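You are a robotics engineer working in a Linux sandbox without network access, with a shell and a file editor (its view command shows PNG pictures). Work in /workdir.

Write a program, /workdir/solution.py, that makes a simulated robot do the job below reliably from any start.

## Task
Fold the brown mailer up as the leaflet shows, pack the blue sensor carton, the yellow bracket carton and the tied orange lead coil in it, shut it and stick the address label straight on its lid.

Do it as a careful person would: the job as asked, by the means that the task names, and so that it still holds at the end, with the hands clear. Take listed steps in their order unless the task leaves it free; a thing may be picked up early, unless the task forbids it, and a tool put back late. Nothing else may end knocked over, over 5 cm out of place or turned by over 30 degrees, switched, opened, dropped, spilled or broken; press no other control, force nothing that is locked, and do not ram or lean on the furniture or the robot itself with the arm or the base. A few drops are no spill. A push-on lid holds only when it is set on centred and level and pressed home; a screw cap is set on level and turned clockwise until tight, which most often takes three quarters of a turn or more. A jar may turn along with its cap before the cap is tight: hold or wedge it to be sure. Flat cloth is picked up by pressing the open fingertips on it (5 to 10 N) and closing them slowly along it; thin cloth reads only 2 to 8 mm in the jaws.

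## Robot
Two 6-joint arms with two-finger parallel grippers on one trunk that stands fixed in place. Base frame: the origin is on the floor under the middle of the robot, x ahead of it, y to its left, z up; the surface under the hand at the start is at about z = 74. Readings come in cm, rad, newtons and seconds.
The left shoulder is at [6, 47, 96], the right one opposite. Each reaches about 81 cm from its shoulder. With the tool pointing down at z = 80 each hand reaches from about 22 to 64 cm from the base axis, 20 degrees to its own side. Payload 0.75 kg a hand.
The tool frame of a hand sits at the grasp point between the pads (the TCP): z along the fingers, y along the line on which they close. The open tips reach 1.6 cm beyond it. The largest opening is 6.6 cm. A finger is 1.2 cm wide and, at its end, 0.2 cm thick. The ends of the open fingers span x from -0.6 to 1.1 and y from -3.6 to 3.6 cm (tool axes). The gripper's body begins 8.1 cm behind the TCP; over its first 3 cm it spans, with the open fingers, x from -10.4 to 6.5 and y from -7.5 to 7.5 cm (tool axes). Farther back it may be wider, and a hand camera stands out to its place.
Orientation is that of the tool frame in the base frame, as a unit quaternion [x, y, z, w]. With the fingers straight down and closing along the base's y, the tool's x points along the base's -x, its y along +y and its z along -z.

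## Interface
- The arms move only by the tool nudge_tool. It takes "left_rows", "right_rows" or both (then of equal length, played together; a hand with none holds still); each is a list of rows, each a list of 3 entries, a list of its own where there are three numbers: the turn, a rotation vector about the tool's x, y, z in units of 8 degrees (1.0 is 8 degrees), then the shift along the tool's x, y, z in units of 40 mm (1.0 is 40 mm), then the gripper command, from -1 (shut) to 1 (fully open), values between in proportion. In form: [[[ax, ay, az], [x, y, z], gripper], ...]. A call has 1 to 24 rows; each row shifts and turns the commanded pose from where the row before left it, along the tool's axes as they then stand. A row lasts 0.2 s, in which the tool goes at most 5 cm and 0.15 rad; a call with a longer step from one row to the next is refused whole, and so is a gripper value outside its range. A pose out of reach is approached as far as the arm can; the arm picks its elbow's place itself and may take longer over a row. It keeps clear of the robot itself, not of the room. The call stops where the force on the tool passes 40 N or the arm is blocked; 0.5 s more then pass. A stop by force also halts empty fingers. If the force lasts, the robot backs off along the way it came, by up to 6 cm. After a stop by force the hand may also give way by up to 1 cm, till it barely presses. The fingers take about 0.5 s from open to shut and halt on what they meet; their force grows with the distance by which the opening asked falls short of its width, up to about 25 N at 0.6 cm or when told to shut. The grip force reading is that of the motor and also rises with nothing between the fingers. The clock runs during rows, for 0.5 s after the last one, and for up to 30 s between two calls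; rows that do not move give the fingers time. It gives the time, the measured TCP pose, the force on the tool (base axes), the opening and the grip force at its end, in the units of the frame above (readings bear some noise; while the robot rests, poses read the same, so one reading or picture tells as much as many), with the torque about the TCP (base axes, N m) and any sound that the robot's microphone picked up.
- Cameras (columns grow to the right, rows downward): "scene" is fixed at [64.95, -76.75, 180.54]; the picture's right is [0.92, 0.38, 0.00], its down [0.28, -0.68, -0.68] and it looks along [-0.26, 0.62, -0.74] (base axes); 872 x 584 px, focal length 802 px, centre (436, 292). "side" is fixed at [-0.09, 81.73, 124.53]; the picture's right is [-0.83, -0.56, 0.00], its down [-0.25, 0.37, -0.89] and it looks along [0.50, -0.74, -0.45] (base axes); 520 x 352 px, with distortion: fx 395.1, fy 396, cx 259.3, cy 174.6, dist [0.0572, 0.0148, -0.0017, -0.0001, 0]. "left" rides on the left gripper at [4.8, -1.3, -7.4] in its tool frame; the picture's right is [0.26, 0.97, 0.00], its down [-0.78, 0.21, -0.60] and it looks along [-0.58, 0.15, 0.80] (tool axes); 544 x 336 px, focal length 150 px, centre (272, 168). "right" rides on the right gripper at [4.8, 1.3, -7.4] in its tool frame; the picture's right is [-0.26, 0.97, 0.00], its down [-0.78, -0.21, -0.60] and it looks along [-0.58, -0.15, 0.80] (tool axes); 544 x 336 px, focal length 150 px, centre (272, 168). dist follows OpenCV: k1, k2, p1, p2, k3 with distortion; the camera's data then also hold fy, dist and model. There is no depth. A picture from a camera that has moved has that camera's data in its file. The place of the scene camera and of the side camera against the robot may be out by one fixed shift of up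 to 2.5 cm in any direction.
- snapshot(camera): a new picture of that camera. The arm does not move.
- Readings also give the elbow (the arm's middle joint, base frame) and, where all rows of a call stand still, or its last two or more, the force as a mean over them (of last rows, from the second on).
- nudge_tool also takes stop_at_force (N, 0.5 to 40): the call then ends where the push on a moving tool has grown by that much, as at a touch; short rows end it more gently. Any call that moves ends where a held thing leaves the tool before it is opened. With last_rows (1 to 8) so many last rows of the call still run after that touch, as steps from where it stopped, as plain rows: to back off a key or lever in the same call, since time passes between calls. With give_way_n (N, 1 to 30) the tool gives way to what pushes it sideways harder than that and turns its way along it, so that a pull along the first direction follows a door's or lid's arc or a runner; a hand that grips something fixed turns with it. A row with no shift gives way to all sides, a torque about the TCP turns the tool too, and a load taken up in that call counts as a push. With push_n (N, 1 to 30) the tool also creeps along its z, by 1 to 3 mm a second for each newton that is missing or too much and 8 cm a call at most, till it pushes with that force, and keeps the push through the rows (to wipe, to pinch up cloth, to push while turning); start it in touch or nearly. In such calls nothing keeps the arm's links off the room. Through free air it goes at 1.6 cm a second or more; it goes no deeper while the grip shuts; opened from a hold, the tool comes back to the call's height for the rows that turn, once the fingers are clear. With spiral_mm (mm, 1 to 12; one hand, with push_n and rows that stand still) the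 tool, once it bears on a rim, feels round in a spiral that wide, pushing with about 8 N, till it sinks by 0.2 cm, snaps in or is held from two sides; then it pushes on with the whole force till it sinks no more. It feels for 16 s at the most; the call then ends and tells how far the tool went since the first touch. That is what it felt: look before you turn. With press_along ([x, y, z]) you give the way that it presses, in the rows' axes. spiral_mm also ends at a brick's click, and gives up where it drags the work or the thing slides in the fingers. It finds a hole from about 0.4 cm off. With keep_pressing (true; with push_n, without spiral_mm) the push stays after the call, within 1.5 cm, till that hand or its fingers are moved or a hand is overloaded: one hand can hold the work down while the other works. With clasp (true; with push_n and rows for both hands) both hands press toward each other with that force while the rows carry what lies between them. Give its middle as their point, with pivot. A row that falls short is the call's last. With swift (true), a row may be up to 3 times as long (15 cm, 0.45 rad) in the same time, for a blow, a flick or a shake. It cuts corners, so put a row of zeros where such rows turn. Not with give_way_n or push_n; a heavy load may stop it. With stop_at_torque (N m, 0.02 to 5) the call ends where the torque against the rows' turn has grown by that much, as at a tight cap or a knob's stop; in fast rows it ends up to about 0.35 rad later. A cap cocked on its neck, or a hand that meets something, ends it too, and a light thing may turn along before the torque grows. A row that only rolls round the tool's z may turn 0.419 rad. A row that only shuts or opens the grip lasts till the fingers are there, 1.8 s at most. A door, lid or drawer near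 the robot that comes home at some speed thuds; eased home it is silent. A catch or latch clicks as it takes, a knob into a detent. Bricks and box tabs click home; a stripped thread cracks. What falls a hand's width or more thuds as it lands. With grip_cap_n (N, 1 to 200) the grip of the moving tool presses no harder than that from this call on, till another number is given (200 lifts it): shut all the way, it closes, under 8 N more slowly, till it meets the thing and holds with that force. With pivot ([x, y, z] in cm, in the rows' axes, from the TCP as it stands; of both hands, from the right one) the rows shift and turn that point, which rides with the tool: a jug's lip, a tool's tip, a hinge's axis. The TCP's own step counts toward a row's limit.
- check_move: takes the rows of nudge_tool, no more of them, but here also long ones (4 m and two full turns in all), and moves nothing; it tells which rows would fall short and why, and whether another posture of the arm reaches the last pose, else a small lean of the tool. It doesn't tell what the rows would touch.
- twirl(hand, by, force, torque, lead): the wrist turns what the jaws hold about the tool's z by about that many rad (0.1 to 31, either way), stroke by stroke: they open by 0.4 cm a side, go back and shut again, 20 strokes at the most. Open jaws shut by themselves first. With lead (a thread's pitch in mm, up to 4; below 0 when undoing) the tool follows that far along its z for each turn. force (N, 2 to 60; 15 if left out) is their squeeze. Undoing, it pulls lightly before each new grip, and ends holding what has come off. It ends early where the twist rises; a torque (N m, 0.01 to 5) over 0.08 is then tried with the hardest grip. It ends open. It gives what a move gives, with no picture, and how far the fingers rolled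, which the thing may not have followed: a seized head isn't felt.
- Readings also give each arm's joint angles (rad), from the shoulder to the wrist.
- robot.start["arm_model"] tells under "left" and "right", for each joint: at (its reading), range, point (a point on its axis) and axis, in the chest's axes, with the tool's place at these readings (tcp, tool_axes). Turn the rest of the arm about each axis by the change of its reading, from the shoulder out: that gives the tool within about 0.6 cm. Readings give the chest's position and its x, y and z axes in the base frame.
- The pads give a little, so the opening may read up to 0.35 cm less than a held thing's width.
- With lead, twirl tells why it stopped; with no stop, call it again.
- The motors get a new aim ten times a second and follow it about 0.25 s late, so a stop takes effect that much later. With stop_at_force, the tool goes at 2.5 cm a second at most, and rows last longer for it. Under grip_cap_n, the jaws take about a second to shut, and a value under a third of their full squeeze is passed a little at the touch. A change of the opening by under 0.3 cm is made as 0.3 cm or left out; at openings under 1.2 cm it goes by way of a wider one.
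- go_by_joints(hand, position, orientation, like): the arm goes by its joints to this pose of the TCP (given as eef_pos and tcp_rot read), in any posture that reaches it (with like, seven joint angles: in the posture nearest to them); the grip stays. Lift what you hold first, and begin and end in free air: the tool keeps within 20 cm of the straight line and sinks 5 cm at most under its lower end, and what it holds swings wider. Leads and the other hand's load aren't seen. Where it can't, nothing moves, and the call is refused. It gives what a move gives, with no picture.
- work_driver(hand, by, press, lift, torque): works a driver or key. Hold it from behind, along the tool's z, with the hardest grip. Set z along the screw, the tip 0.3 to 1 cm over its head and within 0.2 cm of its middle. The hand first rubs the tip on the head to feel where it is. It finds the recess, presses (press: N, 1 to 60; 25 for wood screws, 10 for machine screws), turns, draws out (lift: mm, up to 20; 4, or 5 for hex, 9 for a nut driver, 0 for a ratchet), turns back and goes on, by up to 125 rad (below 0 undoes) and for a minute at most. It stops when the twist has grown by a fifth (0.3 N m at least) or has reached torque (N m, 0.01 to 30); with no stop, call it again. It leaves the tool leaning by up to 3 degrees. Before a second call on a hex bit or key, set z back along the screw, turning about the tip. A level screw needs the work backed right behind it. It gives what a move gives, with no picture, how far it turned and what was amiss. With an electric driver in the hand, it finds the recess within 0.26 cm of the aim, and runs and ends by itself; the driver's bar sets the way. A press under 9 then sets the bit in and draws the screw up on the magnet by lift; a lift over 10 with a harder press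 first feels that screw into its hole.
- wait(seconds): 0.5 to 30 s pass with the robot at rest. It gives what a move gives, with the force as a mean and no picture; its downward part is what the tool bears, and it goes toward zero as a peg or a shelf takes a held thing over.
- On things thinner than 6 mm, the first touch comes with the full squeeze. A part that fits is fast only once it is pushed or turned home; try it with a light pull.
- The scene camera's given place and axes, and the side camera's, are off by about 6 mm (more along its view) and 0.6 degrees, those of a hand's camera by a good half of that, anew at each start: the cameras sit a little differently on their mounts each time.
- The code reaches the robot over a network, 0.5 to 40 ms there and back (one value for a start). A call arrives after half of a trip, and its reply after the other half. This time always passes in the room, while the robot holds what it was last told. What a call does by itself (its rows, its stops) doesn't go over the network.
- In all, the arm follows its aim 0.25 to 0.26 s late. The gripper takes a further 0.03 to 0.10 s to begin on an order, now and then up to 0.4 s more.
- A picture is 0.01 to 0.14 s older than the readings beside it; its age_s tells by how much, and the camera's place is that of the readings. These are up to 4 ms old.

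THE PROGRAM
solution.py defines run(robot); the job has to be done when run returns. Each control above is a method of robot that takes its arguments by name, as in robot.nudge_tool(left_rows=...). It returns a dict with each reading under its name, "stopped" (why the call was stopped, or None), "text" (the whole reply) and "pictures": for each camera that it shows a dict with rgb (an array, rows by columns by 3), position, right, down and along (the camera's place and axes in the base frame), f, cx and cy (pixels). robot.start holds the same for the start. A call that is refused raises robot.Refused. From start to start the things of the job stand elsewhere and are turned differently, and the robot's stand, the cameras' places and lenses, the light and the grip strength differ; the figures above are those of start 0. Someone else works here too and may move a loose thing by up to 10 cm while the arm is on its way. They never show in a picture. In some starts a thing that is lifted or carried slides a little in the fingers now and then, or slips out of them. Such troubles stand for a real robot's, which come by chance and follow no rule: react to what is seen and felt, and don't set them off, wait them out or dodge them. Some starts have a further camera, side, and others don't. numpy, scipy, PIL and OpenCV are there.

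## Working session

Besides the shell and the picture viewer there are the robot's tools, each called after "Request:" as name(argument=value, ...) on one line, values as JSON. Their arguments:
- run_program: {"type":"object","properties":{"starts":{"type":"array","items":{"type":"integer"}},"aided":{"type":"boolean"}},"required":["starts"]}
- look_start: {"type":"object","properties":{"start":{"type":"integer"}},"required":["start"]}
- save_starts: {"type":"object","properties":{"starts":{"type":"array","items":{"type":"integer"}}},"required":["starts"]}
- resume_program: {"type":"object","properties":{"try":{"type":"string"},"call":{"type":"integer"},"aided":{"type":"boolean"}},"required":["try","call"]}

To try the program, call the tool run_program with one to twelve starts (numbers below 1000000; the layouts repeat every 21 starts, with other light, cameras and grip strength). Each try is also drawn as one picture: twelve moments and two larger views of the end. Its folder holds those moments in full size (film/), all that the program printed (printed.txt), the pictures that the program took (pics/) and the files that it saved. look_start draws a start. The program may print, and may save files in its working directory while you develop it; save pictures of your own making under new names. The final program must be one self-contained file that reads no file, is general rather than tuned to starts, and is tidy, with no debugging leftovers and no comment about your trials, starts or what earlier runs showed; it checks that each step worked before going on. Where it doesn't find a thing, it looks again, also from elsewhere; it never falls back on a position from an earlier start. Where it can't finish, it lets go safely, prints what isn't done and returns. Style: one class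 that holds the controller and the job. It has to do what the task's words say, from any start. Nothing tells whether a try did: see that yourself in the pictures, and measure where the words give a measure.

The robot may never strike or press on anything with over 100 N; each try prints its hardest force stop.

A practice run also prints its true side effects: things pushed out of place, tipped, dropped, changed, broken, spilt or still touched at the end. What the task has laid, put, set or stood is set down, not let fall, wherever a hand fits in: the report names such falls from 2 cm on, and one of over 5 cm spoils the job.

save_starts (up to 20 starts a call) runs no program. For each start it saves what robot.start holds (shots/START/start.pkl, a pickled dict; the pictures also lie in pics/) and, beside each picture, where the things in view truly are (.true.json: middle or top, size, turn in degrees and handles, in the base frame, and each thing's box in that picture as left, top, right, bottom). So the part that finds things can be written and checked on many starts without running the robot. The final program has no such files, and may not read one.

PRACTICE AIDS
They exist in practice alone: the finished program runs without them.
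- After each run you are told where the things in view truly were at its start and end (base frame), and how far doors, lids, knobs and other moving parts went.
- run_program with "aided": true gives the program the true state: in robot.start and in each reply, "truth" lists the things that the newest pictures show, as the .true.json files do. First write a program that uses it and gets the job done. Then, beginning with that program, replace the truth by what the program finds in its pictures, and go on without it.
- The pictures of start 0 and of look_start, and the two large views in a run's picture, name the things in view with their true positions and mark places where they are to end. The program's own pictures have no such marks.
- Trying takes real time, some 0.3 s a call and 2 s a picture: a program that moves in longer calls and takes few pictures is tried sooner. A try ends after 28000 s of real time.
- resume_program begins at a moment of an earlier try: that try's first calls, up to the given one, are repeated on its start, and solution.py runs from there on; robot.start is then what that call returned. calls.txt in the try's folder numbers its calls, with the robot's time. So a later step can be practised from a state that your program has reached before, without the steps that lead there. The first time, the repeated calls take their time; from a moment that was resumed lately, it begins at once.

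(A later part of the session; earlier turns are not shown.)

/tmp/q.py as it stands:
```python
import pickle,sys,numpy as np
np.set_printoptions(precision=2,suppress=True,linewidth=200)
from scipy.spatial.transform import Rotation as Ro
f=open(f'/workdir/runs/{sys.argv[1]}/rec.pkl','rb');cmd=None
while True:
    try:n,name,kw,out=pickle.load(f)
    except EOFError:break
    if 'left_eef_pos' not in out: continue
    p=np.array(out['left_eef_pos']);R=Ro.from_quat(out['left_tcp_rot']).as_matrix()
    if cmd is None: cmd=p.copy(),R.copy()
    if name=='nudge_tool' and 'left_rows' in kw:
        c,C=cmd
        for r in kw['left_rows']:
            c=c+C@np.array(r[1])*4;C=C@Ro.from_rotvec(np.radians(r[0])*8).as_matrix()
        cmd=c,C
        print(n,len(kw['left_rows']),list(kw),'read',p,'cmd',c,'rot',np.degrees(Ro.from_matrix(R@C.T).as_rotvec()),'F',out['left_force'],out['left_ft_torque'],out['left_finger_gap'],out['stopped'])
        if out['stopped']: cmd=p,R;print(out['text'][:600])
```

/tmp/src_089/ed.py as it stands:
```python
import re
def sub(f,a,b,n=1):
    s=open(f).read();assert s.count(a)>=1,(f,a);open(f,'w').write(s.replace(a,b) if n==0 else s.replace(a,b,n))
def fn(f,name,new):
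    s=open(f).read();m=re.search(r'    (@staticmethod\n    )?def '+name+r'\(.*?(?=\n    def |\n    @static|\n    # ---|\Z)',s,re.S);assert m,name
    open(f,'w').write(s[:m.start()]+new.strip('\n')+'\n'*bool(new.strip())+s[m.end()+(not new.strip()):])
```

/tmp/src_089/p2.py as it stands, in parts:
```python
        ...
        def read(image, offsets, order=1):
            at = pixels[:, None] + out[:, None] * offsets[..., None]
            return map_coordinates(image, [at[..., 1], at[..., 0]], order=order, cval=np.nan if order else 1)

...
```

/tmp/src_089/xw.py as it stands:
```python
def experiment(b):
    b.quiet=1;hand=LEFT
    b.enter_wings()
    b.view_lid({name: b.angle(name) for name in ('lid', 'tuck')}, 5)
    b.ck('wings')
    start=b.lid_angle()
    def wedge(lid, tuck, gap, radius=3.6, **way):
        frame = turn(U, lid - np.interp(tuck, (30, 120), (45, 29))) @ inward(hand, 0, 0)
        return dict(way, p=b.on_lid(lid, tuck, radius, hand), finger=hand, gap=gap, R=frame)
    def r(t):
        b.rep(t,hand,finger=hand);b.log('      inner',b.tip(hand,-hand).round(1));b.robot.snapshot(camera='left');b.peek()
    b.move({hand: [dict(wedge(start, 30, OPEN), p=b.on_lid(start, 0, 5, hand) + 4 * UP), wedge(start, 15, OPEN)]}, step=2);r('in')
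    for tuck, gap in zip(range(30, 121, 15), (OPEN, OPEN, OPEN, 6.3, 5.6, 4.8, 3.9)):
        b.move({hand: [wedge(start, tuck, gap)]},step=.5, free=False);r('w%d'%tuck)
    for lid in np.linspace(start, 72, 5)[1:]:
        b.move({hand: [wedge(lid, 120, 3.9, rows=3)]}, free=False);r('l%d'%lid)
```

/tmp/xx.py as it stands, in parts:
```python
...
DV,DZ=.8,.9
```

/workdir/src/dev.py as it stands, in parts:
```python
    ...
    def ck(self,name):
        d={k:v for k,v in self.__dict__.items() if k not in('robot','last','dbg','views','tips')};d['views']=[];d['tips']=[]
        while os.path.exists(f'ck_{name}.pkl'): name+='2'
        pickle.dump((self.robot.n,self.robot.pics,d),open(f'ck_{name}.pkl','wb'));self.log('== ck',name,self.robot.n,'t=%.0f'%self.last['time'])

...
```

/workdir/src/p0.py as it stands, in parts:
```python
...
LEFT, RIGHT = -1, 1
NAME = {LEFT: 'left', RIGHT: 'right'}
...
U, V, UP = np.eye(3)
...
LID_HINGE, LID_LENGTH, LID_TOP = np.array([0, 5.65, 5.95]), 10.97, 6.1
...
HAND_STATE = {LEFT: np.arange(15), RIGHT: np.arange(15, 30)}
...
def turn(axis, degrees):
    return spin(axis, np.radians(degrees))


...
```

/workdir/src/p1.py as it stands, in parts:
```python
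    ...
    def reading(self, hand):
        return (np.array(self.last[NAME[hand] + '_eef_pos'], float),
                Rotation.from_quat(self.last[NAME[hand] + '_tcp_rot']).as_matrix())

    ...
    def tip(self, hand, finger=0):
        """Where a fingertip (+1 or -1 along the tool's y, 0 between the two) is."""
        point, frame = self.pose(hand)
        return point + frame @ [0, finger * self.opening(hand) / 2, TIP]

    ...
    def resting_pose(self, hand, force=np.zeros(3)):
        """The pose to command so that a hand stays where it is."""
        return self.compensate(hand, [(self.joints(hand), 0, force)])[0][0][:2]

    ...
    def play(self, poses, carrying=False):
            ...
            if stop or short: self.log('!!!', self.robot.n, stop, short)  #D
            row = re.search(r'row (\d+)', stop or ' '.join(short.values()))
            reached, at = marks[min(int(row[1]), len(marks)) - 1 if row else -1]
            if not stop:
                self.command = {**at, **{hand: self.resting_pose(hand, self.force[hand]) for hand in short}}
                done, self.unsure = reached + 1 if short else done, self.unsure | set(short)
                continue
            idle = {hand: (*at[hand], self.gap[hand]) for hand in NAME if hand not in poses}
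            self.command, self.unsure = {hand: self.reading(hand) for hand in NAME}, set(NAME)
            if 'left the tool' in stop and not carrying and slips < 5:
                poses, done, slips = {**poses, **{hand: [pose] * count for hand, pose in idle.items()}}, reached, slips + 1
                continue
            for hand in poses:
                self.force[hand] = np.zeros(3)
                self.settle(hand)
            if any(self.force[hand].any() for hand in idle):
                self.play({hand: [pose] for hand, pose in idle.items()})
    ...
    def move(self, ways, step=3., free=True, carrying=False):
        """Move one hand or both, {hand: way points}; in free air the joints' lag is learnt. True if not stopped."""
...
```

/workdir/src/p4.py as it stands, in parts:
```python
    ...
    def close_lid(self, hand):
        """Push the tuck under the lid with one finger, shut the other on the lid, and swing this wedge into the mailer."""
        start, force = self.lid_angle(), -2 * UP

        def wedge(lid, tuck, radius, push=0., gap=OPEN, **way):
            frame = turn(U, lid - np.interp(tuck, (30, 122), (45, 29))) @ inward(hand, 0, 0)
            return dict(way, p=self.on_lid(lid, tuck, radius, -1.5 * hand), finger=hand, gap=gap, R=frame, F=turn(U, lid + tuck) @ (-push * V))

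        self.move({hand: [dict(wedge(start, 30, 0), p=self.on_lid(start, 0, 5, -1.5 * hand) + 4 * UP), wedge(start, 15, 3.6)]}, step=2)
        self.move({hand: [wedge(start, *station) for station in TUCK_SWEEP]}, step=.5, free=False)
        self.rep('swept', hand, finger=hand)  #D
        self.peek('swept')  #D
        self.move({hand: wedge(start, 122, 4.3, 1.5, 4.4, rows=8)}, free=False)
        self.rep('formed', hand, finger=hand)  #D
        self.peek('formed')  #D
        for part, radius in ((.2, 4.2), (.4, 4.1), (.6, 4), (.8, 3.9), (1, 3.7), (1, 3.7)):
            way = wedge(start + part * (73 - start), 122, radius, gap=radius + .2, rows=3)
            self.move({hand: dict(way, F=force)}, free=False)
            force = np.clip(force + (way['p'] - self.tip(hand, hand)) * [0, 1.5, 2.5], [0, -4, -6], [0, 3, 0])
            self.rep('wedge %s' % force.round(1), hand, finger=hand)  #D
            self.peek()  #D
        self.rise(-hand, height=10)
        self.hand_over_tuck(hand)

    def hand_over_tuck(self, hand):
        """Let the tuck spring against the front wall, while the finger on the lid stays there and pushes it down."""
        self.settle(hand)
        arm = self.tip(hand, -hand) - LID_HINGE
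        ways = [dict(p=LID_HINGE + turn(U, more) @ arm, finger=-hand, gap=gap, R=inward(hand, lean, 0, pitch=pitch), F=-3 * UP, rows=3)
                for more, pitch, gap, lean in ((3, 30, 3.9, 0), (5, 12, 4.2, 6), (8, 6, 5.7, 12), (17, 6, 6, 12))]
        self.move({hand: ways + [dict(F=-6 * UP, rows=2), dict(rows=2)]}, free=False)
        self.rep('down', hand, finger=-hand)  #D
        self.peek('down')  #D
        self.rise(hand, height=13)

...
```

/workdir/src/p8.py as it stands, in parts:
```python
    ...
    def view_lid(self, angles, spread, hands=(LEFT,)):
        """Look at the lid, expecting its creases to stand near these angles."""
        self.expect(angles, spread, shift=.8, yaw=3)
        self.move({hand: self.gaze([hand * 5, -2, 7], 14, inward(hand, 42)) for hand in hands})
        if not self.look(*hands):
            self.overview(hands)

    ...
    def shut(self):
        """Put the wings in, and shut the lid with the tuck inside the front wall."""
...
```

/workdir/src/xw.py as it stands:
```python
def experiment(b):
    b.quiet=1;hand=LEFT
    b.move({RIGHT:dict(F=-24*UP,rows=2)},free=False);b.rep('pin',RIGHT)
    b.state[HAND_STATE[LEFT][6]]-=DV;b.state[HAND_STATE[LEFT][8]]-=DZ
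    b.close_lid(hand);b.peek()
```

```bash
cd /workdir; sed -i 's/;print(out\[.text.\]\[:600\])//' /tmp/q.py; python3 /tmp/q.py 101_start51 | cut -c1-200; python3 /tmp/q.py 099_start51 | cut -c1-200
```

```text
422 17 ['left_rows'] read [34.94  1.51 89.83] cmd [34.52  1.9  89.2 ] rot [-0.49 -0.69  0.07] F [-0.4, -1.1, 1.1] [-0.01, 0.03, 0.07] 6.58 None
423 19 ['left_rows'] read [37.46  2.11 84.37] cmd [38.21  2.52 84.33] rot [ 0.37  0.22 -0.81] F [-5.4, 4.4, 2.5] [0.04, 0.19, -0.06] 6.6 None
425 8 ['left_rows'] read [37.16  2.08 84.41] cmd [36.24  2.16 85.03] rot [ 0.61 -0.53  0.33] F [4.2, -6.8, -0.5] [0.05, 0.0, -0.11] 4.42 None
427 3 ['left_rows'] read [36.47  2.26 83.79] cmd [35.02  1.96 83.98] rot [ 0.21 -0.8   0.44] F [4.2, -5.6, 1.4] [0.07, -0.01, -0.01] 4.44 None
429 3 ['left_rows'] read [36.07  2.32 83.24] cmd [34.14  2.17 82.08] rot [-0.72 -0.73  0.73] F [-1.0, 2.6, 0.7] [-0.08, -0.07, -0.03] 4.33 stopped in row 3 (left hand): the held thing left the tool; t
430 1 ['left_rows', 'right_rows'] read [35.71  2.18 83.41] cmd [34.98  1.55 83.29] rot [0.33 0.02 0.93] F [-1.5, 5.4, 2.2] [0.07, 0.04, -0.03] 4.31 None
432 3 ['left_rows'] read [35.32  1.72 83.39] cmd [34.6   1.7  82.49] rot [-0.81 -0.19  0.62] F [1.3, -0.3, 3.6] [0.1, 0.06, 0.0] 4.05 None
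434 3 ['left_rows'] read [35.1   1.78 82.73] cmd [34.31  1.85 81.68] rot [-1.11 -0.31  0.75] F [0.4, 0.4, 4.2] [0.09, -0.03, 0.05] 4.07 None
436 3 ['left_rows'] read [34.9   1.8  82.03] cmd [34.06  1.82 81.03] rot [-0.9  -0.1   0.67] F [-1.4, 1.6, 1.5] [0.04, -0.01, -0.05] 3.89 stopped in row 3 (left hand): the held thing left the tool; th
437 1 ['left_rows', 'right_rows'] read [34.88  1.78 81.99] cmd [34.06  1.82 81.03] rot [-1.03 -0.38  0.8 ] F [-0.3, -0.3, 3.7] [0.04, 0.02, 0.01] 3.89 None
439 3 ['left_rows'] read [34.82  1.8  81.92] cmd [34.41  2.04 81.03] rot [-1.15 -0.8   0.23] F [0.6, -0.3, 5.1] [0.07, -0.02, 0.05] 3.92 None
442 16 ['left_rows'] read [33.6   0.9  83.31] cmd [32.98  1.17 82.21] rot [-1.76 -0.89  0.22] F [2.1, -1.7, 3.6] [0.05, -0.07, -0.01] 6.03 None
444 4 ['left_rows'] read [32.99  1.46 89.63] cmd [33.1   1.64 90.07] rot [ 0.32  0.37 -0.38] F [2.3, -4.2, -0.1] [-0.02, -0.03, 0.0] 6.01 None
422 17 ['left_rows'] read [36.79  1.48 90.08] cmd [36.35  1.83 89.4 ] rot [-0.32 -0.53  0.04] F [-0.3, -1.1, 1.1] [-0.01, 0.04, 0.05] 6.58 None
423 19 ['left_rows'] read [38.97  1.74 84.64] cmd [40.04  2.5  84.55] rot [ 0.45  0.32 -1.54] F [-6.4, 4.3, 2.4] [0.01, 0.2, -0.05] 6.6 None
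425 8 ['left_rows'] read [38.26  1.95 84.2 ] cmd [38.08  2.1  85.3 ] rot [ 0.98  0.43 -0.22] F [1.5, -6.0, -2.0] [0.11, 0.04, -0.05] 4.4 None
427 3 ['left_rows'] read [37.84  2.09 83.77] cmd [36.84  1.87 84.23] rot [ 0.39 -0.53  0.12] F [2.8, -4.8, 0.3] [0.04, 0.02, -0.06] 4.44 None
429 3 ['left_rows'] read [37.59  2.09 83.34] cmd [36.32  2.24 82.34] rot [-0.54 -1.06  0.47] F [0.2, -1.1, 5.6] [0.05, -0.12, 0.0] 4.14 None
431 3 ['left_rows'] read [37.29  2.21 82.67] cmd [35.84  2.32 81.59] rot [-0.73 -1.2   0.61] F [2.3, -1.2, 4.5] [0.08, -0.02, 0.01] 4.14 None
433 3 ['left_rows'] read [37.1   2.32 82.01] cmd [35.45  2.41 80.84] rot [-0.76 -1.43  0.62] F [3.4, -0.7, 3.0] [0.01, -0.03, -0.05] 4.16 None
435 3 ['left_rows'] read [37.02  2.42 81.37] cmd [35.02  2.36 80.11] rot [-0.96 -1.51  1.25] F [1.9, -1.0, 4.8] [0.0, -0.08, -0.04] 4.0 None
437 3 ['left_rows'] read [36.95  2.43 81.24] cmd [34.81  1.88 80.29] rot [-0.16 -1.58  1.47] F [4.4, 2.1, 3.9] [0.03, -0.11, -0.08] 4.0 None
440 16 ['left_rows'] read [35.36  1.45 81.61] cmd [33.96  1.89 80.32] rot [-1.46 -1.92  0.44] F [1.4, 0.7, 8.4] [0.07, -0.25, 0.0] 6.07 None
442 5 ['left_rows'] read [34.38  2.84 88.37] cmd [33.98  3.07 89.11] rot [ 0.87 -0.15 -0.28] F [2.6, -4.6, -0.3] [-0.04, 0.01, -0.03] 6.05 None
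```

```bash
cd /workdir/src; cat > /tmp/e1.py <<'E'
exec(open('/workdir/src/ed.py').read())
sub('p4.py',"""        for part, radius in ((.2, 4.2), (.4, 4.1), (.6, 4), (.8, 3.9), (1, 3.7), (1, 3.7)):
            way = wedge(start + part * (73 - start), 122, radius, gap=radius + .2, rows=3)""","""        for lid, radius in zip(np.linspace(start, 77, 7)[1:], (4.2, 4.1, 4, 3.9, 3.7, 3.5)):
            way = wedge(lid, 122, radius, gap=max(radius + .2, 3.9), rows=3)""")
sub('p4.py',"frame = turn(U, lid - np.interp(tuck, (30, 122), (45, 29)))","frame = turn(U, min(lid - np.interp(tuck, (30, 122), (45, 29)), 43))")
sub('p4.py',"(17, 6, 6, 12))","(16, 6, 6, 12))")
sub('p1.py',"self.command, self.unsure = {hand: self.reading(hand) for hand in NAME}, set(NAME)","self.command, self.unsure = {hand: self.resting_pose(hand) for hand in NAME}, set(NAME)")
E
python3 /tmp/e1.py; /workdir/X xw.py "DV,DZ=-1,-1" 090_start51 wings
```

```text
/workdir/runs/090_start51/ck_wings.pkl call 420 28984
```

Request:
resume_program(try="090_start51", call=420, aided=true)

```text
start 51: the program ran to its end; ended at 768 s after 24 calls; force stops 0; side effects: none; picture: runs/103_start51/film.png
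truly, at the start (base frame, cm): brown mailer middle [32.3, -4.0, 74.1], turned -114.0 degrees; blue sensor carton middle [31.6, 21.5, 74.9], turned -28.0 degrees; brown mailer inside top [32.6, -4.2, 74.3], turned -114.0 degrees; yellow bracket carton middle [51.6, 22.8, 74.9], turned 116.0 degrees; tied orange lead coil middle [28.8, 35.4, 74.8], turned -8.0 degrees; address label middle [42.0, -32.5, 81.5], turned -91.0 degrees; brown mailer front wall middle [24.5, -0.6, 74.1], turned to 0.0 degrees (shut 90.0, open 0.0); brown mailer right front ear middle [19.9, -11.1, 74.1], turned to -0.0 degrees (shut 90.0, open 0.0); brown mailer right outer wall middle [27.3, -15.2, 74.1], turned to -0.0 degrees (shut 90.0, open 0.0); brown mailer back wall middle [40.1, -7.5, 74.1], turned to -0.0 degrees (shut 90.0, open 0.0); brown mailer right wall top middle [26.0, -18.2, 74.1], turned to 0.0 degrees (shut 90.0, open 0.0); brown mailer left front ear middle [29.2, 9.9, 74.1], turned to -0.0 degrees (shut 90.0, open 0.0); brown mailer left inner wall middle [39.8, 13.1, 74.1], turned to 0.0 degrees (shut 90.0, open 0.0); brown mailer left wall top middle [38.5, 10.2, 74.1], turned to 0.0 degrees (shut 90.0, open 0.0); brown mailer right back ear middle [35.4, -17.9, 74.1], turned to 0.0 degrees (shut 90.0, open 0.0); brown mailer left outer wall middle [37.2, 7.2, 74.1], turned to -0.0 degrees (shut 90.0, open 0.0)
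truly, at the end (base frame, cm): brown mailer middle [39.3, 2.8, 74.1], turned -91.0 degrees; yellow bracket carton middle [41.2, 3.6, 75.2], turned 180.0 degrees; tied orange lead coil middle [38.1, -2.2, 75.1], turned 142.0 degrees; address label middle [42.0, -32.5, 81.5], turned -91.0 degrees; brown mailer right wall top middle [39.3, -6.3, 79.9], turned to 93.8 degrees (shut 90.0, open 0.0); brown mailer right lid wing middle [39.0, -5.5, 78.4], turned to 88.7 degrees (shut 90.0, open 0.0); brown mailer right outer wall middle [39.3, -6.6, 77.1], turned to 89.5 degrees (shut 90.0, open 0.0); brown mailer right inner wall middle [39.3, -5.9, 77.1], turned to 85.5 degrees (shut 90.0, open 0.0); brown mailer lid middle [39.4, 2.8, 80.5], turned to 82.9 degrees (shut 90.0, open 0.0); brown mailer tuck flap middle [34.0, 2.8, 78.5], turned to 96.1 degrees (shut 90.0, open 0.0); brown mailer front wall middle [33.7, 2.8, 77.0], turned to 89.7 degrees (shut 90.0, open 0.0); brown mailer left wall top middle [39.4, 11.8, 80.0], turned to 80.7 degrees (shut 90.0, open 0.0); brown mailer left lid wing middle [39.2, 11.0, 78.4], turned to 88.7 degrees (shut 90.0, open 0.0); brown mailer back wall middle [44.9, 2.7, 77.1], turned to 91.3 degrees (shut 90.0, open 0.0); brown mailer left inner wall middle [39.4, 11.4, 77.2], turned to 98.5 degrees (shut 90.0, open 0.0); brown mailer left outer wall middle [39.4, 12.1, 77.1], turned to 89.6 degrees (shut 90.0, open 0.0)
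truly, parts that move: brown mailer front wall turns from 90 (shut) to 0 (open) degrees: 0 at the start, 0 to 91.3 on the way, 89.7 at the end; brown mailer right front ear turns from 90 (shut) to 0 (open) degrees: -0 at the start, -0 to -0 on the way, -0 at the end; brown mailer right outer wall turns from 90 (shut) to 0 (open) degrees: -0 at the start, -0 to 90.4 on the way, 89.5 at the end; brown mailer back wall turns from 90 (shut) to 0 (open) degrees: -0 at the start, -0 to 91.3 on the way, 91.3 at the end; brown mailer right wall top turns from 90 (shut) to 0 (open) degrees: 0 at the start, 0 to 94.8 on the way, 93.8 at the end; brown mailer left front ear turns from 90 (shut) to 0 (open) degrees: -0 at the start, -0 to 89.5 on the way, 89.5 at the end; brown mailer left inner wall turns from 90 (shut) to 0 (open) degrees: 0 at the start, 0 to 98.6 on the way, 98.5 at the end; brown mailer left wall top turns from 90 (shut) to 0 (open) degrees: 0 at the start, 0 to 80.7 on the way, 80.7 at the end
```

```bash
/workdir/W; /workdir/X xw.py "DV,DZ=.8,.9" 090_start51 wings
```

```text
/workdir/runs/103_start51
pin r tip [6.7 1.  8. ] err [-0.1  0.1 -0.3] F [ 8. -8. 29.] gap 4.88 0.1
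swept l tip [ 1.3 -3.2  8.6] err [-0.2  0.2  0.2] F [-4. -5.  3.] gap 6.6 0.8 | swept TRUE [39.5, 2.8] -89.0  lid=53 tuck=117
formed l tip [ 1.2 -2.5  9.1] err [-0.3  0.9  0.5] F [ 5.  3. -1.] gap 4.36 3.7 | formed TRUE [39.6, 2.8] -89.0  lid=51 tuck=126
wedge [ 0. -1. -3.] l tip [ 1.2 -2.9  8.4] err [-0.4  0.7  0.4] F [6. 5. 1.] gap 4.38 4.4 | TRUE [39.6, 2.8] -89.0  lid=56 tuck=122
wedge [ 0.  -1.7 -3.7] l tip [ 1.2 -3.2  7.7] err [-0.3  0.5  0.3] F [-0.  4.  4.] gap 4.4 4.0 | TRUE [39.6, 2.8] -89.0  lid=62 tuck=120
 | !!! 431 stopped in row 3 (left hand): the held thing left the tool; the commanded pose is now the measured one {}
wedge [ 0.  -0.8 -3.9] l tip [ 1.7 -4.4  6.9] err [ 0.2 -0.6  0.1] F [-5. -2.  2.] gap 4.09 0.7 | TRUE [39.6, 2.8] -89.0  lid=72 tuck=102
wedge [ 0.  -0.1 -5.5] l tip [ 2.2 -4.3  6.8] err [ 0.7 -0.5  0.6] F [ 1. -2.  4.] gap 4.07 0.0 | TRUE [39.6, 2.8] -89.0  lid=71 tuck=104
wedge [ 0.   0.2 -6. ] l tip [ 2.2 -4.1  6.7] err [ 0.7 -0.2  1.1] F [-4. -4. 12.] gap 4.03 0.1 | TRUE [39.6, 2.8] -89.0  lid=71 tuck=107
wedge [ 0.   0.5 -6. ] l tip [ 2.2 -4.1  6.7] err [ 0.7 -0.2  1.6] F [-3. -7. 15.] gap 3.98 0.0 | TRUE [39.6, 2.8] -89.0  lid=71 tuck=108
down l tip [ 2.1 -1.3  7.9] err [-0.1  0.4  0.4] F [0. 1. 3.] gap 6.07 1.4 | down TRUE [39.4, 2.7] -90.0  lid=82 tuck=97
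 | TRUE [39.3, 2.8] -91.0  lid=83 tuck=96
 | end t=768 calls 444
/workdir/runs/090_start51/ck_wings.pkl call 420 28984
```

Request:
resume_program(try="090_start51", call=420, aided=true)

```text
start 51: the program ran to its end; ended at 769 s after 24 calls; force stops 0; side effects: none; picture: runs/104_start51/film.png
truly, at the start (base frame, cm): brown mailer middle [32.3, -4.0, 74.1], turned -114.0 degrees; blue sensor carton middle [31.6, 21.5, 74.9], turned -28.0 degrees; brown mailer inside top [32.6, -4.2, 74.3], turned -114.0 degrees; yellow bracket carton middle [51.6, 22.8, 74.9], turned 116.0 degrees; tied orange lead coil middle [28.8, 35.4, 74.8], turned -8.0 degrees; address label middle [42.0, -32.5, 81.5], turned -91.0 degrees; brown mailer front wall middle [24.5, -0.6, 74.1], turned to 0.0 degrees (shut 90.0, open 0.0); brown mailer right front ear middle [19.9, -11.1, 74.1], turned to -0.0 degrees (shut 90.0, open 0.0); brown mailer right outer wall middle [27.3, -15.2, 74.1], turned to -0.0 degrees (shut 90.0, open 0.0); brown mailer back wall middle [40.1, -7.5, 74.1], turned to -0.0 degrees (shut 90.0, open 0.0); brown mailer right wall top middle [26.0, -18.2, 74.1], turned to 0.0 degrees (shut 90.0, open 0.0); brown mailer left front ear middle [29.2, 9.9, 74.1], turned to -0.0 degrees (shut 90.0, open 0.0); brown mailer left inner wall middle [39.8, 13.1, 74.1], turned to 0.0 degrees (shut 90.0, open 0.0); brown mailer left wall top middle [38.5, 10.2, 74.1], turned to 0.0 degrees (shut 90.0, open 0.0); brown mailer right back ear middle [35.4, -17.9, 74.1], turned to 0.0 degrees (shut 90.0, open 0.0); brown mailer left outer wall middle [37.2, 7.2, 74.1], turned to -0.0 degrees (shut 90.0, open 0.0)
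truly, at the end (base frame, cm): brown mailer middle [39.3, 2.8, 74.1], turned -89.0 degrees; blue sensor carton middle [40.0, 8.4, 75.2], turned 180.0 degrees; yellow bracket carton middle [41.2, 3.7, 75.2], turned -179.0 degrees; tied orange lead coil middle [38.2, -2.2, 75.1], turned 143.0 degrees; address label middle [42.0, -32.5, 81.5], turned -91.0 degrees; brown mailer tuck flap middle [34.8, 2.7, 86.0], turned to 79.8 degrees (shut 90.0, open 0.0); brown mailer right lid wing middle [39.5, -5.5, 82.3], turned to 87.6 degrees (shut 90.0, open 0.0); brown mailer right wall top middle [39.5, -6.3, 79.9], turned to 94.5 degrees (shut 90.0, open 0.0); brown mailer lid middle [40.9, 2.8, 83.7], turned to 45.0 degrees (shut 90.0, open 0.0); brown mailer right outer wall middle [39.5, -6.6, 77.1], turned to 89.5 degrees (shut 90.0, open 0.0); brown mailer right inner wall middle [39.5, -5.9, 77.0], turned to 84.8 degrees (shut 90.0, open 0.0); brown mailer left lid wing middle [39.2, 11.0, 82.3], turned to 87.7 degrees (shut 90.0, open 0.0); brown mailer front wall middle [33.6, 2.7, 77.0], turned to 89.5 degrees (shut 90.0, open 0.0); brown mailer left wall top middle [39.2, 11.8, 80.0], turned to 80.7 degrees (shut 90.0, open 0.0); brown mailer left inner wall middle [39.2, 11.4, 77.2], turned to 98.5 degrees (shut 90.0, open 0.0); brown mailer left front ear middle [36.0, 11.7, 76.9], turned to 89.5 degrees (shut 90.0, open 0.0)
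truly, parts that move: brown mailer front wall turns from 90 (shut) to 0 (open) degrees: 0 at the start, 0 to 89.5 on the way, 89.5 at the end; brown mailer right front ear turns from 90 (shut) to 0 (open) degrees: -0 at the start, -0 to -0 on the way, -0 at the end; brown mailer right outer wall turns from 90 (shut) to 0 (open) degrees: -0 at the start, -0 to 90.4 on the way, 89.5 at the end; brown mailer back wall turns from 90 (shut) to 0 (open) degrees: -0 at the start, -0 to -0 on the way, -0 at the end; brown mailer right wall top turns from 90 (shut) to 0 (open) degrees: 0 at the start, 0 to 94.9 on the way, 94.5 at the end; brown mailer left front ear turns from 90 (shut) to 0 (open) degrees: -0 at the start, -0 to 89.5 on the way, 89.5 at the end; brown mailer left inner wall turns from 90 (shut) to 0 (open) degrees: 0 at the start, 0 to 98.6 on the way, 98.5 at the end; brown mailer left wall top turns from 90 (shut) to 0 (open) degrees: 0 at the start, 0 to 80.7 on the way, 80.7 at the end
```

```bash
/workdir/W
```

```text
/workdir/runs/104_start51
pin r tip [6.7 1.  8. ] err [-0.1  0.1 -0.3] F [ 8. -8. 29.] gap 4.88 0.1
swept l tip [ 1.5 -3.6  8.7] err [-0.  -0.1  0.3] F [-3. -6.  3.] gap 6.6 0.8 | swept TRUE [39.6, 2.8] -89.0  lid=51 tuck=136
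formed l tip [ 1.5 -3.5  8.6] err [-0.  -0.1  0.1] F [ 6.  2. -1.] gap 4.42 1.2 | formed TRUE [39.6, 2.8] -89.0  lid=50 tuck=135
wedge [ 0.   1.  -1.6] l tip [ 1.5 -4.3  7.8] err [-0.  -0.7 -0.2] F [ 6.  2. -1.] gap 4.4 0.2 | TRUE [39.6, 2.8] -89.0  lid=51 tuck=123
wedge [ 0.   1.8 -1.6] l tip [ 1.5 -4.2  7.4] err [ 0.  -0.4  0. ] F [ 6.  1. -2.] gap 4.42 1.1 | TRUE [39.6, 2.8] -89.0  lid=51 tuck=125
wedge [ 0.   1.7 -1.8] l tip [ 1.4 -3.8  6.9] err [-0.2 -0.   0.1] F [ 1. -2.  3.] gap 4.14 0.8 | TRUE [39.7, 2.8] -89.0  lid=51 tuck=130
wedge [ 0.   1.2 -2.5] l tip [ 1.3 -3.5  6.4] err [-0.3  0.4  0.3] F [ 1. -2.  4.] gap 4.09 1.3 | TRUE [39.7, 2.8] -89.0  lid=51 tuck=133
 | !!! 435 stopped in row 3 (left hand): the held thing left the tool; the commanded pose is now the measured one {}
wedge [ 0.   0.1 -3.7] l tip [ 1.3 -3.2  6.1] err [-0.3  0.6  0.5] F [-1.  0.  2.] gap 3.81 3.8 | TRUE [39.7, 2.8] -89.0  lid=53 tuck=138
wedge [ 0. -1. -6.] l tip [ 1.3 -3.1  6. ] err [-0.2  0.7  0.9] F [-7. -3.  6.] gap 3.78 2.8 | TRUE [39.7, 2.8] -89.0  lid=53 tuck=138
down l tip [ 1.4 -0.7  7.4] err [-0.   0.3  0.7] F [2. 2. 5.] gap 6.05 1.7 | down TRUE [39.5, 2.5] -89.0  lid=65 tuck=89
 | TRUE [39.3, 2.8] -89.0  lid=45 tuck=80
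 | end t=769 calls 444
```

```bash
cd /workdir/src; cat > /tmp/e1.py <<'E'
exec(open('/workdir/src/ed.py').read())
sub('p4.py',"""        for lid, radius in zip(np.linspace(start, 77, 7)[1:], (4.2, 4.1, 4, 3.9, 3.7, 3.5)):
            way = wedge(lid, 122, radius, gap=max(radius + .2, 3.9), rows=3)""","""        for lid, radius in zip(np.linspace(start, 75, 7)[1:], (4.1, 4, 3.9, 3.8, 3.7, 3.6)):
            touching = self.last[NAME[hand] + '_finger_force'] > 1.6
            way = wedge(lid, 122, radius, gap=max(self.gap[hand] - (.08 if touching else .4), 3.2), rows=3)""")
sub('p4.py',"frame = turn(U, min(lid - np.interp(tuck, (30, 122), (45, 29)), 43))","frame = turn(U, lid - np.interp(tuck, (30, 122), (45, 29)))")
sub('p4.py',"""        arm = self.tip(hand, -hand) - LID_HINGE
""","""        arm, narrow = self.tip(hand, -hand) - LID_HINGE, self.gap[hand]
""")
sub('p4.py',"((3, 30, 3.9, 0), (5, 12, 4.2, 6),","((3, 30, narrow, 0), (5, 12, narrow + .4, 6),")
E
python3 /tmp/e1.py; /workdir/X xw.py "DV,DZ=.8,.9" 090_start51 wings
```

```text
/workdir/runs/090_start51/ck_wings.pkl call 420 28984
```

Request:
resume_program(try="090_start51", call=420, aided=true)

```text
start 51: the program ran to its end; ended at 767 s after 23 calls; force stops 0; side effects: none; picture: runs/105_start51/film.png
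truly, at the start (base frame, cm): brown mailer middle [32.3, -4.0, 74.1], turned -114.0 degrees; blue sensor carton middle [31.6, 21.5, 74.9], turned -28.0 degrees; brown mailer inside top [32.6, -4.2, 74.3], turned -114.0 degrees; yellow bracket carton middle [51.6, 22.8, 74.9], turned 116.0 degrees; tied orange lead coil middle [28.8, 35.4, 74.8], turned -8.0 degrees; address label middle [42.0, -32.5, 81.5], turned -91.0 degrees; brown mailer front wall middle [24.5, -0.6, 74.1], turned to 0.0 degrees (shut 90.0, open 0.0); brown mailer right front ear middle [19.9, -11.1, 74.1], turned to -0.0 degrees (shut 90.0, open 0.0); brown mailer right outer wall middle [27.3, -15.2, 74.1], turned to -0.0 degrees (shut 90.0, open 0.0); brown mailer back wall middle [40.1, -7.5, 74.1], turned to -0.0 degrees (shut 90.0, open 0.0); brown mailer right wall top middle [26.0, -18.2, 74.1], turned to 0.0 degrees (shut 90.0, open 0.0); brown mailer left front ear middle [29.2, 9.9, 74.1], turned to -0.0 degrees (shut 90.0, open 0.0); brown mailer left inner wall middle [39.8, 13.1, 74.1], turned to 0.0 degrees (shut 90.0, open 0.0); brown mailer left wall top middle [38.5, 10.2, 74.1], turned to 0.0 degrees (shut 90.0, open 0.0); brown mailer right back ear middle [35.4, -17.9, 74.1], turned to 0.0 degrees (shut 90.0, open 0.0); brown mailer left outer wall middle [37.2, 7.2, 74.1], turned to -0.0 degrees (shut 90.0, open 0.0)
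truly, at the end (base frame, cm): brown mailer middle [39.3, 2.8, 74.1], turned -89.0 degrees; yellow bracket carton middle [41.2, 3.7, 75.2], turned -179.0 degrees; tied orange lead coil middle [38.2, -2.1, 75.1], turned 143.0 degrees; address label middle [42.0, -32.5, 81.5], turned -91.0 degrees; brown mailer right wall top middle [39.4, -6.2, 79.9], turned to 93.9 degrees (shut 90.0, open 0.0); brown mailer right lid wing middle [39.2, -5.4, 78.2], turned to 88.7 degrees (shut 90.0, open 0.0); brown mailer right outer wall middle [39.4, -6.5, 77.1], turned to 89.5 degrees (shut 90.0, open 0.0); brown mailer right inner wall middle [39.4, -5.8, 77.1], turned to 85.4 degrees (shut 90.0, open 0.0); brown mailer lid middle [39.3, 2.8, 80.4], turned to 84.5 degrees (shut 90.0, open 0.0); brown mailer tuck flap middle [33.9, 2.8, 78.2], turned to 94.7 degrees (shut 90.0, open 0.0); brown mailer front wall middle [33.6, 2.8, 77.0], turned to 89.4 degrees (shut 90.0, open 0.0); brown mailer left wall top middle [39.2, 11.9, 80.0], turned to 80.7 degrees (shut 90.0, open 0.0); brown mailer left lid wing middle [39.0, 11.1, 78.2], turned to 88.8 degrees (shut 90.0, open 0.0); brown mailer left inner wall middle [39.2, 11.5, 77.2], turned to 98.5 degrees (shut 90.0, open 0.0); brown mailer left outer wall middle [39.2, 12.2, 77.1], turned to 89.6 degrees (shut 90.0, open 0.0); label feeder middle [46.3, -32.6, 77.7], turned -91.0 degrees
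truly, parts that move: brown mailer front wall turns from 90 (shut) to 0 (open) degrees: 0 at the start, 0 to 89.5 on the way, 89.4 at the end; brown mailer right front ear turns from 90 (shut) to 0 (open) degrees: -0 at the start, -0 to -0 on the way, -0 at the end; brown mailer right outer wall turns from 90 (shut) to 0 (open) degrees: -0 at the start, -0 to 90.4 on the way, 89.5 at the end; brown mailer back wall turns from 90 (shut) to 0 (open) degrees: -0 at the start, -0 to -0 on the way, -0 at the end; brown mailer right wall top turns from 90 (shut) to 0 (open) degrees: 0 at the start, 0 to 94.1 on the way, 93.9 at the end; brown mailer left front ear turns from 90 (shut) to 0 (open) degrees: -0 at the start, -0 to 89.5 on the way, 89.5 at the end; brown mailer left inner wall turns from 90 (shut) to 0 (open) degrees: 0 at the start, 0 to 98.6 on the way, 98.5 at the end; brown mailer left wall top turns from 90 (shut) to 0 (open) degrees: 0 at the start, 0 to 80.7 on the way, 80.7 at the end
```

```bash
/workdir/W; /workdir/X xw.py "DV,DZ=1.1,-.3" 090_start51 wings
```

```text
/workdir/runs/105_start51
pin r tip [6.7 1.  8. ] err [-0.1  0.1 -0.3] F [ 8. -8. 29.] gap 4.88 0.1
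swept l tip [ 1.5 -3.6  8.7] err [-0.  -0.2  0.3] F [-3. -6.  3.] gap 6.6 0.8 | swept TRUE [39.6, 2.8] -89.0  lid=52 tuck=134
formed l tip [ 1.5 -3.6  8.6] err [-0.  -0.1  0.1] F [ 6.  2. -1.] gap 4.47 1.1 | formed TRUE [39.6, 2.8] -89.0  lid=51 tuck=133
wedge [ 0.   1.1 -1.2] l tip [ 1.5 -4.3  7.8] err [ 0.  -0.7 -0.3] F [ 5.  2. -1.] gap 4.18 0.3 | TRUE [39.7, 2.8] -89.0  lid=51 tuck=122
wedge [ 0.   1.2 -1.6] l tip [ 1.5 -3.7  7.8] err [ 0.  -0.1  0.1] F [ 6.  0. -0.] gap 3.37 1.5 | TRUE [39.7, 2.8] -89.0  lid=51 tuck=131
wedge [ 0.   0.6 -3. ] l tip [ 1.5 -3.4  7.6] err [0.  0.3 0.5] F [3. 0. 4.] gap 3.04 2.9 | TRUE [39.7, 2.8] -89.0  lid=52 tuck=137
wedge [ 0.   0.3 -4.3] l tip [ 1.5 -3.6  7. ] err [-0.   0.2  0.5] F [ 1. -0.  4.] gap 3.06 3.6 | TRUE [39.7, 2.8] -89.0  lid=56 tuck=136
wedge [ 0.   0.2 -5.3] l tip [ 1.5 -3.9  6.3] err [ 0.  -0.   0.4] F [-1. -1.  6.] gap 3.08 3.8 | TRUE [39.7, 2.8] -89.0  lid=60 tuck=136
wedge [ 0.   0.3 -5.9] l tip [ 1.6 -3.9  5.6] err [ 0.1 -0.1  0.2] F [2. 1. 4.] gap 3.08 3.6 | TRUE [39.7, 2.8] -89.0  lid=66 tuck=136
down l tip [ 1.4 -2.   5.7] err [-0.2  0.1  0.1] F [2. 3. 4.] gap 6.05 0.5 | down TRUE [39.4, 2.8] -89.0  lid=84 tuck=95
 | TRUE [39.3, 2.8] -89.0  lid=84 tuck=95
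 | end t=767 calls 443
/workdir/runs/090_start51/ck_wings.pkl call 420 28984
```

Request:
resume_program(try="090_start51", call=420, aided=true)

```text
start 51: the program ran to its end; ended at 768 s after 24 calls; force stops 0; side effects: none; picture: runs/106_start51/film.png
truly, at the start (base frame, cm): brown mailer middle [32.3, -4.0, 74.1], turned -114.0 degrees; blue sensor carton middle [31.6, 21.5, 74.9], turned -28.0 degrees; brown mailer inside top [32.6, -4.2, 74.3], turned -114.0 degrees; yellow bracket carton middle [51.6, 22.8, 74.9], turned 116.0 degrees; tied orange lead coil middle [28.8, 35.4, 74.8], turned -8.0 degrees; address label middle [42.0, -32.5, 81.5], turned -91.0 degrees; brown mailer front wall middle [24.5, -0.6, 74.1], turned to 0.0 degrees (shut 90.0, open 0.0); brown mailer right front ear middle [19.9, -11.1, 74.1], turned to -0.0 degrees (shut 90.0, open 0.0); brown mailer right outer wall middle [27.3, -15.2, 74.1], turned to -0.0 degrees (shut 90.0, open 0.0); brown mailer back wall middle [40.1, -7.5, 74.1], turned to -0.0 degrees (shut 90.0, open 0.0); brown mailer right wall top middle [26.0, -18.2, 74.1], turned to 0.0 degrees (shut 90.0, open 0.0); brown mailer left front ear middle [29.2, 9.9, 74.1], turned to -0.0 degrees (shut 90.0, open 0.0); brown mailer left inner wall middle [39.8, 13.1, 74.1], turned to 0.0 degrees (shut 90.0, open 0.0); brown mailer left wall top middle [38.5, 10.2, 74.1], turned to 0.0 degrees (shut 90.0, open 0.0); brown mailer right back ear middle [35.4, -17.9, 74.1], turned to 0.0 degrees (shut 90.0, open 0.0); brown mailer left outer wall middle [37.2, 7.2, 74.1], turned to -0.0 degrees (shut 90.0, open 0.0)
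truly, at the end (base frame, cm): brown mailer middle [39.1, 2.4, 74.1], turned -88.0 degrees; yellow bracket carton middle [41.1, 3.3, 75.2], turned -178.0 degrees; tied orange lead coil middle [38.1, -2.8, 75.1], turned 144.0 degrees; address label middle [42.0, -32.5, 81.5], turned -91.0 degrees; brown mailer right wall top middle [39.3, -6.7, 79.9], turned to 93.7 degrees (shut 90.0, open 0.0); brown mailer right lid wing middle [39.1, -5.9, 78.3], turned to 88.7 degrees (shut 90.0, open 0.0); brown mailer right outer wall middle [39.3, -7.0, 77.1], turned to 89.5 degrees (shut 90.0, open 0.0); brown mailer right inner wall middle [39.3, -6.3, 77.1], turned to 85.6 degrees (shut 90.0, open 0.0); brown mailer lid middle [39.1, 2.4, 80.4], turned to 84.3 degrees (shut 90.0, open 0.0); brown mailer tuck flap middle [33.7, 2.2, 78.2], turned to 94.9 degrees (shut 90.0, open 0.0); brown mailer front wall middle [33.4, 2.2, 77.0], turned to 89.4 degrees (shut 90.0, open 0.0); brown mailer left wall top middle [38.8, 11.4, 80.0], turned to 80.7 degrees (shut 90.0, open 0.0); brown mailer left lid wing middle [38.6, 10.6, 78.3], turned to 88.8 degrees (shut 90.0, open 0.0); brown mailer back wall middle [44.7, 2.5, 77.1], turned to 91.3 degrees (shut 90.0, open 0.0); brown mailer left inner wall middle [38.8, 11.0, 77.2], turned to 98.5 degrees (shut 90.0, open 0.0); brown mailer left outer wall middle [38.8, 11.7, 77.1], turned to 89.6 degrees (shut 90.0, open 0.0)
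truly, parts that move: brown mailer front wall turns from 90 (shut) to 0 (open) degrees: 0 at the start, 0 to 89.5 on the way, 89.4 at the end; brown mailer right front ear turns from 90 (shut) to 0 (open) degrees: -0 at the start, -0 to -0 on the way, -0 at the end; brown mailer right outer wall turns from 90 (shut) to 0 (open) degrees: -0 at the start, -0 to 90.4 on the way, 89.5 at the end; brown mailer back wall turns from 90 (shut) to 0 (open) degrees: -0 at the start, -0 to 91.3 on the way, 91.3 at the end; brown mailer right wall top turns from 90 (shut) to 0 (open) degrees: 0 at the start, 0 to 94.4 on the way, 93.7 at the end; brown mailer left front ear turns from 90 (shut) to 0 (open) degrees: -0 at the start, -0 to 89.5 on the way, 89.5 at the end; brown mailer left inner wall turns from 90 (shut) to 0 (open) degrees: 0 at the start, 0 to 98.6 on the way, 98.5 at the end; brown mailer left wall top turns from 90 (shut) to 0 (open) degrees: 0 at the start, 0 to 80.7 on the way, 80.7 at the end
```

```bash
/workdir/W; /workdir/X xw.py "DV,DZ=-1.1,.5" 090_start51 wings
```

```text
/workdir/runs/106_start51
pin r tip [6.7 1.  8. ] err [-0.1  0.1 -0.3] F [ 8. -8. 29.] gap 4.88 0.1
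swept l tip [ 1.5 -3.5  8.5] err [-0.  -0.1  0.1] F [-4. -6.  2.] gap 6.6 0.8 | swept TRUE [39.6, 2.8] -89.0  lid=53 tuck=137
formed l tip [ 1.4 -3.4  8.5] err [-0.1  0.  -0.1] F [ 6.  1. -2.] gap 4.42 1.1 | formed TRUE [39.6, 2.8] -89.0  lid=53 tuck=138
wedge [ 0.   0.3 -2. ] l tip [ 1.5 -3.7  8.1] err [-0.  -0.2 -0. ] F [ 5.  2. -0.] gap 3.96 2.7 | TRUE [39.6, 2.8] -89.0  lid=53 tuck=134
wedge [ 0.   0.4 -2.3] l tip [ 1.5 -3.8  7.7] err [-0.  -0.1  0.1] F [5. 2. 1.] gap 3.94 1.8 | TRUE [39.6, 2.8] -89.0  lid=55 tuck=134
wedge [ 0.   0.5 -2.8] l tip [ 1.5 -3.8  7.2] err [-0.  -0.   0.2] F [1. 1. 3.] gap 4.0 1.6 | TRUE [39.6, 2.8] -89.0  lid=56 tuck=135
 | !!! 433 stopped in row 3 (left hand): the held thing left the tool; the commanded pose is now the measured one {}
wedge [ 0.  -0.  -4.2] l tip [ 1.5 -3.5  7.1] err [-0.   0.3  0.5] F [-2. -1.  3.] gap 3.34 3.3 | TRUE [39.6, 2.8] -89.0  lid=60 tuck=142
wedge [ 0.  -0.8 -6. ] l tip [ 1.6 -3.4  6.8] err [0.1 0.5 0.8] F [-2. -2.  5.] gap 3.3 3.0 | TRUE [39.6, 2.8] -89.0  lid=61 tuck=143
wedge [ 0.  -1.4 -6. ] l tip [ 1.7 -3.5  6. ] err [0.1 0.4 0.7] F [-0.  1.  5.] gap 3.37 3.3 | TRUE [39.6, 2.8] -89.0  lid=66 tuck=142
down l tip [ 1.9 -1.5  6.8] err [0.1 0.3 0.6] F [1. 2. 5.] gap 6.05 0.9 | down TRUE [39.2, 2.3] -88.0  lid=83 tuck=96
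 | TRUE [39.1, 2.4] -88.0  lid=84 tuck=95
 | end t=768 calls 444
/workdir/runs/090_start51/ck_wings.pkl call 420 28984
```

Request:
resume_program(try="090_start51", call=420, aided=true)

```text
start 51: the program ran to its end; ended at 767 s after 23 calls; force stops 0; side effects: none; picture: runs/107_start51/film.png
truly, at the start (base frame, cm): brown mailer middle [32.3, -4.0, 74.1], turned -114.0 degrees; blue sensor carton middle [31.6, 21.5, 74.9], turned -28.0 degrees; brown mailer inside top [32.6, -4.2, 74.3], turned -114.0 degrees; yellow bracket carton middle [51.6, 22.8, 74.9], turned 116.0 degrees; tied orange lead coil middle [28.8, 35.4, 74.8], turned -8.0 degrees; address label middle [42.0, -32.5, 81.5], turned -91.0 degrees; brown mailer front wall middle [24.5, -0.6, 74.1], turned to 0.0 degrees (shut 90.0, open 0.0); brown mailer right front ear middle [19.9, -11.1, 74.1], turned to -0.0 degrees (shut 90.0, open 0.0); brown mailer right outer wall middle [27.3, -15.2, 74.1], turned to -0.0 degrees (shut 90.0, open 0.0); brown mailer back wall middle [40.1, -7.5, 74.1], turned to -0.0 degrees (shut 90.0, open 0.0); brown mailer right wall top middle [26.0, -18.2, 74.1], turned to 0.0 degrees (shut 90.0, open 0.0); brown mailer left front ear middle [29.2, 9.9, 74.1], turned to -0.0 degrees (shut 90.0, open 0.0); brown mailer left inner wall middle [39.8, 13.1, 74.1], turned to 0.0 degrees (shut 90.0, open 0.0); brown mailer left wall top middle [38.5, 10.2, 74.1], turned to 0.0 degrees (shut 90.0, open 0.0); brown mailer right back ear middle [35.4, -17.9, 74.1], turned to 0.0 degrees (shut 90.0, open 0.0); brown mailer left outer wall middle [37.2, 7.2, 74.1], turned to -0.0 degrees (shut 90.0, open 0.0)
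truly, at the end (base frame, cm): brown mailer middle [39.3, 2.8, 74.1], turned -90.0 degrees; yellow bracket carton middle [41.1, 3.6, 75.2], turned -180.0 degrees; tied orange lead coil middle [38.0, -2.1, 75.1], turned 141.0 degrees; address label middle [42.0, -32.5, 81.5], turned -91.0 degrees; brown mailer right wall top middle [39.2, -6.2, 79.9], turned to 93.8 degrees (shut 90.0, open 0.0); brown mailer right lid wing middle [39.2, -5.4, 77.7], turned to 88.9 degrees (shut 90.0, open 0.0); brown mailer right outer wall middle [39.2, -6.5, 77.1], turned to 89.5 degrees (shut 90.0, open 0.0); brown mailer right inner wall middle [39.2, -5.8, 77.1], turned to 85.5 degrees (shut 90.0, open 0.0); brown mailer lid middle [39.3, 2.8, 79.8], turned to 89.7 degrees (shut 90.0, open 0.0); brown mailer tuck flap middle [33.9, 2.9, 77.2], turned to 89.9 degrees (shut 90.0, open 0.0); brown mailer front wall middle [33.6, 2.9, 77.0], turned to 89.1 degrees (shut 90.0, open 0.0); brown mailer left wall top middle [39.3, 11.9, 80.0], turned to 80.7 degrees (shut 90.0, open 0.0); brown mailer back wall middle [44.8, 2.8, 77.1], turned to 91.3 degrees (shut 90.0, open 0.0); brown mailer left lid wing middle [39.3, 11.1, 77.7], turned to 88.9 degrees (shut 90.0, open 0.0); brown mailer left inner wall middle [39.3, 11.5, 77.2], turned to 98.5 degrees (shut 90.0, open 0.0); brown mailer left outer wall middle [39.3, 12.2, 77.1], turned to 89.6 degrees (shut 90.0, open 0.0)
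truly, parts that move: brown mailer front wall turns from 90 (shut) to 0 (open) degrees: 0 at the start, 0 to 89.5 on the way, 89.1 at the end; brown mailer right front ear turns from 90 (shut) to 0 (open) degrees: -0 at the start, -0 to -0 on the way, -0 at the end; brown mailer right outer wall turns from 90 (shut) to 0 (open) degrees: -0 at the start, -0 to 90.5 on the way, 89.5 at the end; brown mailer back wall turns from 90 (shut) to 0 (open) degrees: -0 at the start, -0 to 91.3 on the way, 91.3 at the end; brown mailer right wall top turns from 90 (shut) to 0 (open) degrees: 0 at the start, 0 to 94.1 on the way, 93.8 at the end; brown mailer left front ear turns from 90 (shut) to 0 (open) degrees: -0 at the start, -0 to 89.5 on the way, 89.5 at the end; brown mailer left inner wall turns from 90 (shut) to 0 (open) degrees: 0 at the start, 0 to 98.6 on the way, 98.5 at the end; brown mailer left wall top turns from 90 (shut) to 0 (open) degrees: 0 at the start, 0 to 80.7 on the way, 80.7 at the end
```

```bash
/workdir/W
```

```text
/workdir/runs/107_start51
pin r tip [6.7 1.  8. ] err [-0.1  0.1 -0.3] F [ 8. -8. 30.] gap 4.91 0.1
swept l tip [ 1.5 -3.7  8.5] err [-0.1 -0.3  0.1] F [-4. -6.  2.] gap 6.6 0.8 | swept TRUE [39.6, 2.8] -89.0  lid=50 tuck=104
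formed l tip [ 1.5 -3.4  8.8] err [-0.   0.   0.2] F [ 6.  2. -0.] gap 4.47 0.8 | formed TRUE [39.6, 2.8] -89.0  lid=50 tuck=107
wedge [ 0.  -0.1 -2.5] l tip [ 1.5 -3.5  8.3] err [-0.1  0.   0.2] F [5. 4. 2.] gap 3.92 2.3 | TRUE [39.6, 2.8] -89.0  lid=54 tuck=107
wedge [ 0.   0.1 -2.7] l tip [ 1.5 -3.8  7.7] err [-0.1 -0.2  0.1] F [2. 0. 2.] gap 3.92 2.9 | TRUE [39.6, 2.8] -89.0  lid=58 tuck=105
wedge [ 0.   0.4 -2.9] l tip [ 1.5 -4.   7.1] err [-0.  -0.2  0.1] F [ 0. -1.  4.] gap 3.87 2.1 | TRUE [39.6, 2.8] -89.0  lid=61 tuck=104
wedge [ 0.   0.8 -2.9] l tip [ 1.4 -4.1  6.5] err [-0.1 -0.3 -0. ] F [-1. -2.  4.] gap 3.72 2.9 | TRUE [39.6, 2.8] -89.0  lid=65 tuck=104
wedge [ 0.   1.2 -3.3] l tip [ 1.7 -4.1  6.1] err [ 0.2 -0.3  0.2] F [ 1. -1.  4.] gap 3.7 1.9 | TRUE [39.6, 2.8] -89.0  lid=67 tuck=104
wedge [ 0.   1.5 -3.4] l tip [ 1.7 -4.1  5.4] err [ 0.2 -0.2  0. ] F [ 0. -1.  4.] gap 3.61 2.3 | TRUE [39.6, 2.8] -89.0  lid=71 tuck=105
down l tip [ 1.4 -2.   5.5] err [-0.3 -0.1 -0.2] F [1. 2. 3.] gap 6.01 0.2 | down TRUE [39.3, 2.8] -90.0  lid=89 tuck=91
 | TRUE [39.3, 2.8] -90.0  lid=90 tuck=90
 | end t=767 calls 443
```

```bash
cd /workdir/src; cat > xv.py <<'E'
def experiment(b):
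    b.quiet=1;hand=LEFT
    b.move({RIGHT:dict(F=-24*UP,rows=2)},free=False)
    b.state[HAND_STATE[LEFT][6]]-=DV;b.state[HAND_STATE[LEFT][8]]-=DZ
    rep,peek=b.rep,b.peek;b.rep=b.peek=lambda *a,**k:0
    b.close_lid(hand);del b.rep,b.peek
    b.state[HAND_STATE[LEFT][6]]+=DV;b.state[HAND_STATE[LEFT][8]]+=DZ
    b.view_lid({'lid': 70, 'tuck': 85}, 15, NAME);b.peek();b.ck('missed')
    b.shut();b.peek()
E
/workdir/X xv.py "DV,DZ=-2.2,.3" 090_start51 wings
```

```text
/workdir/runs/090_start51/ck_wings.pkl call 420 28984
```

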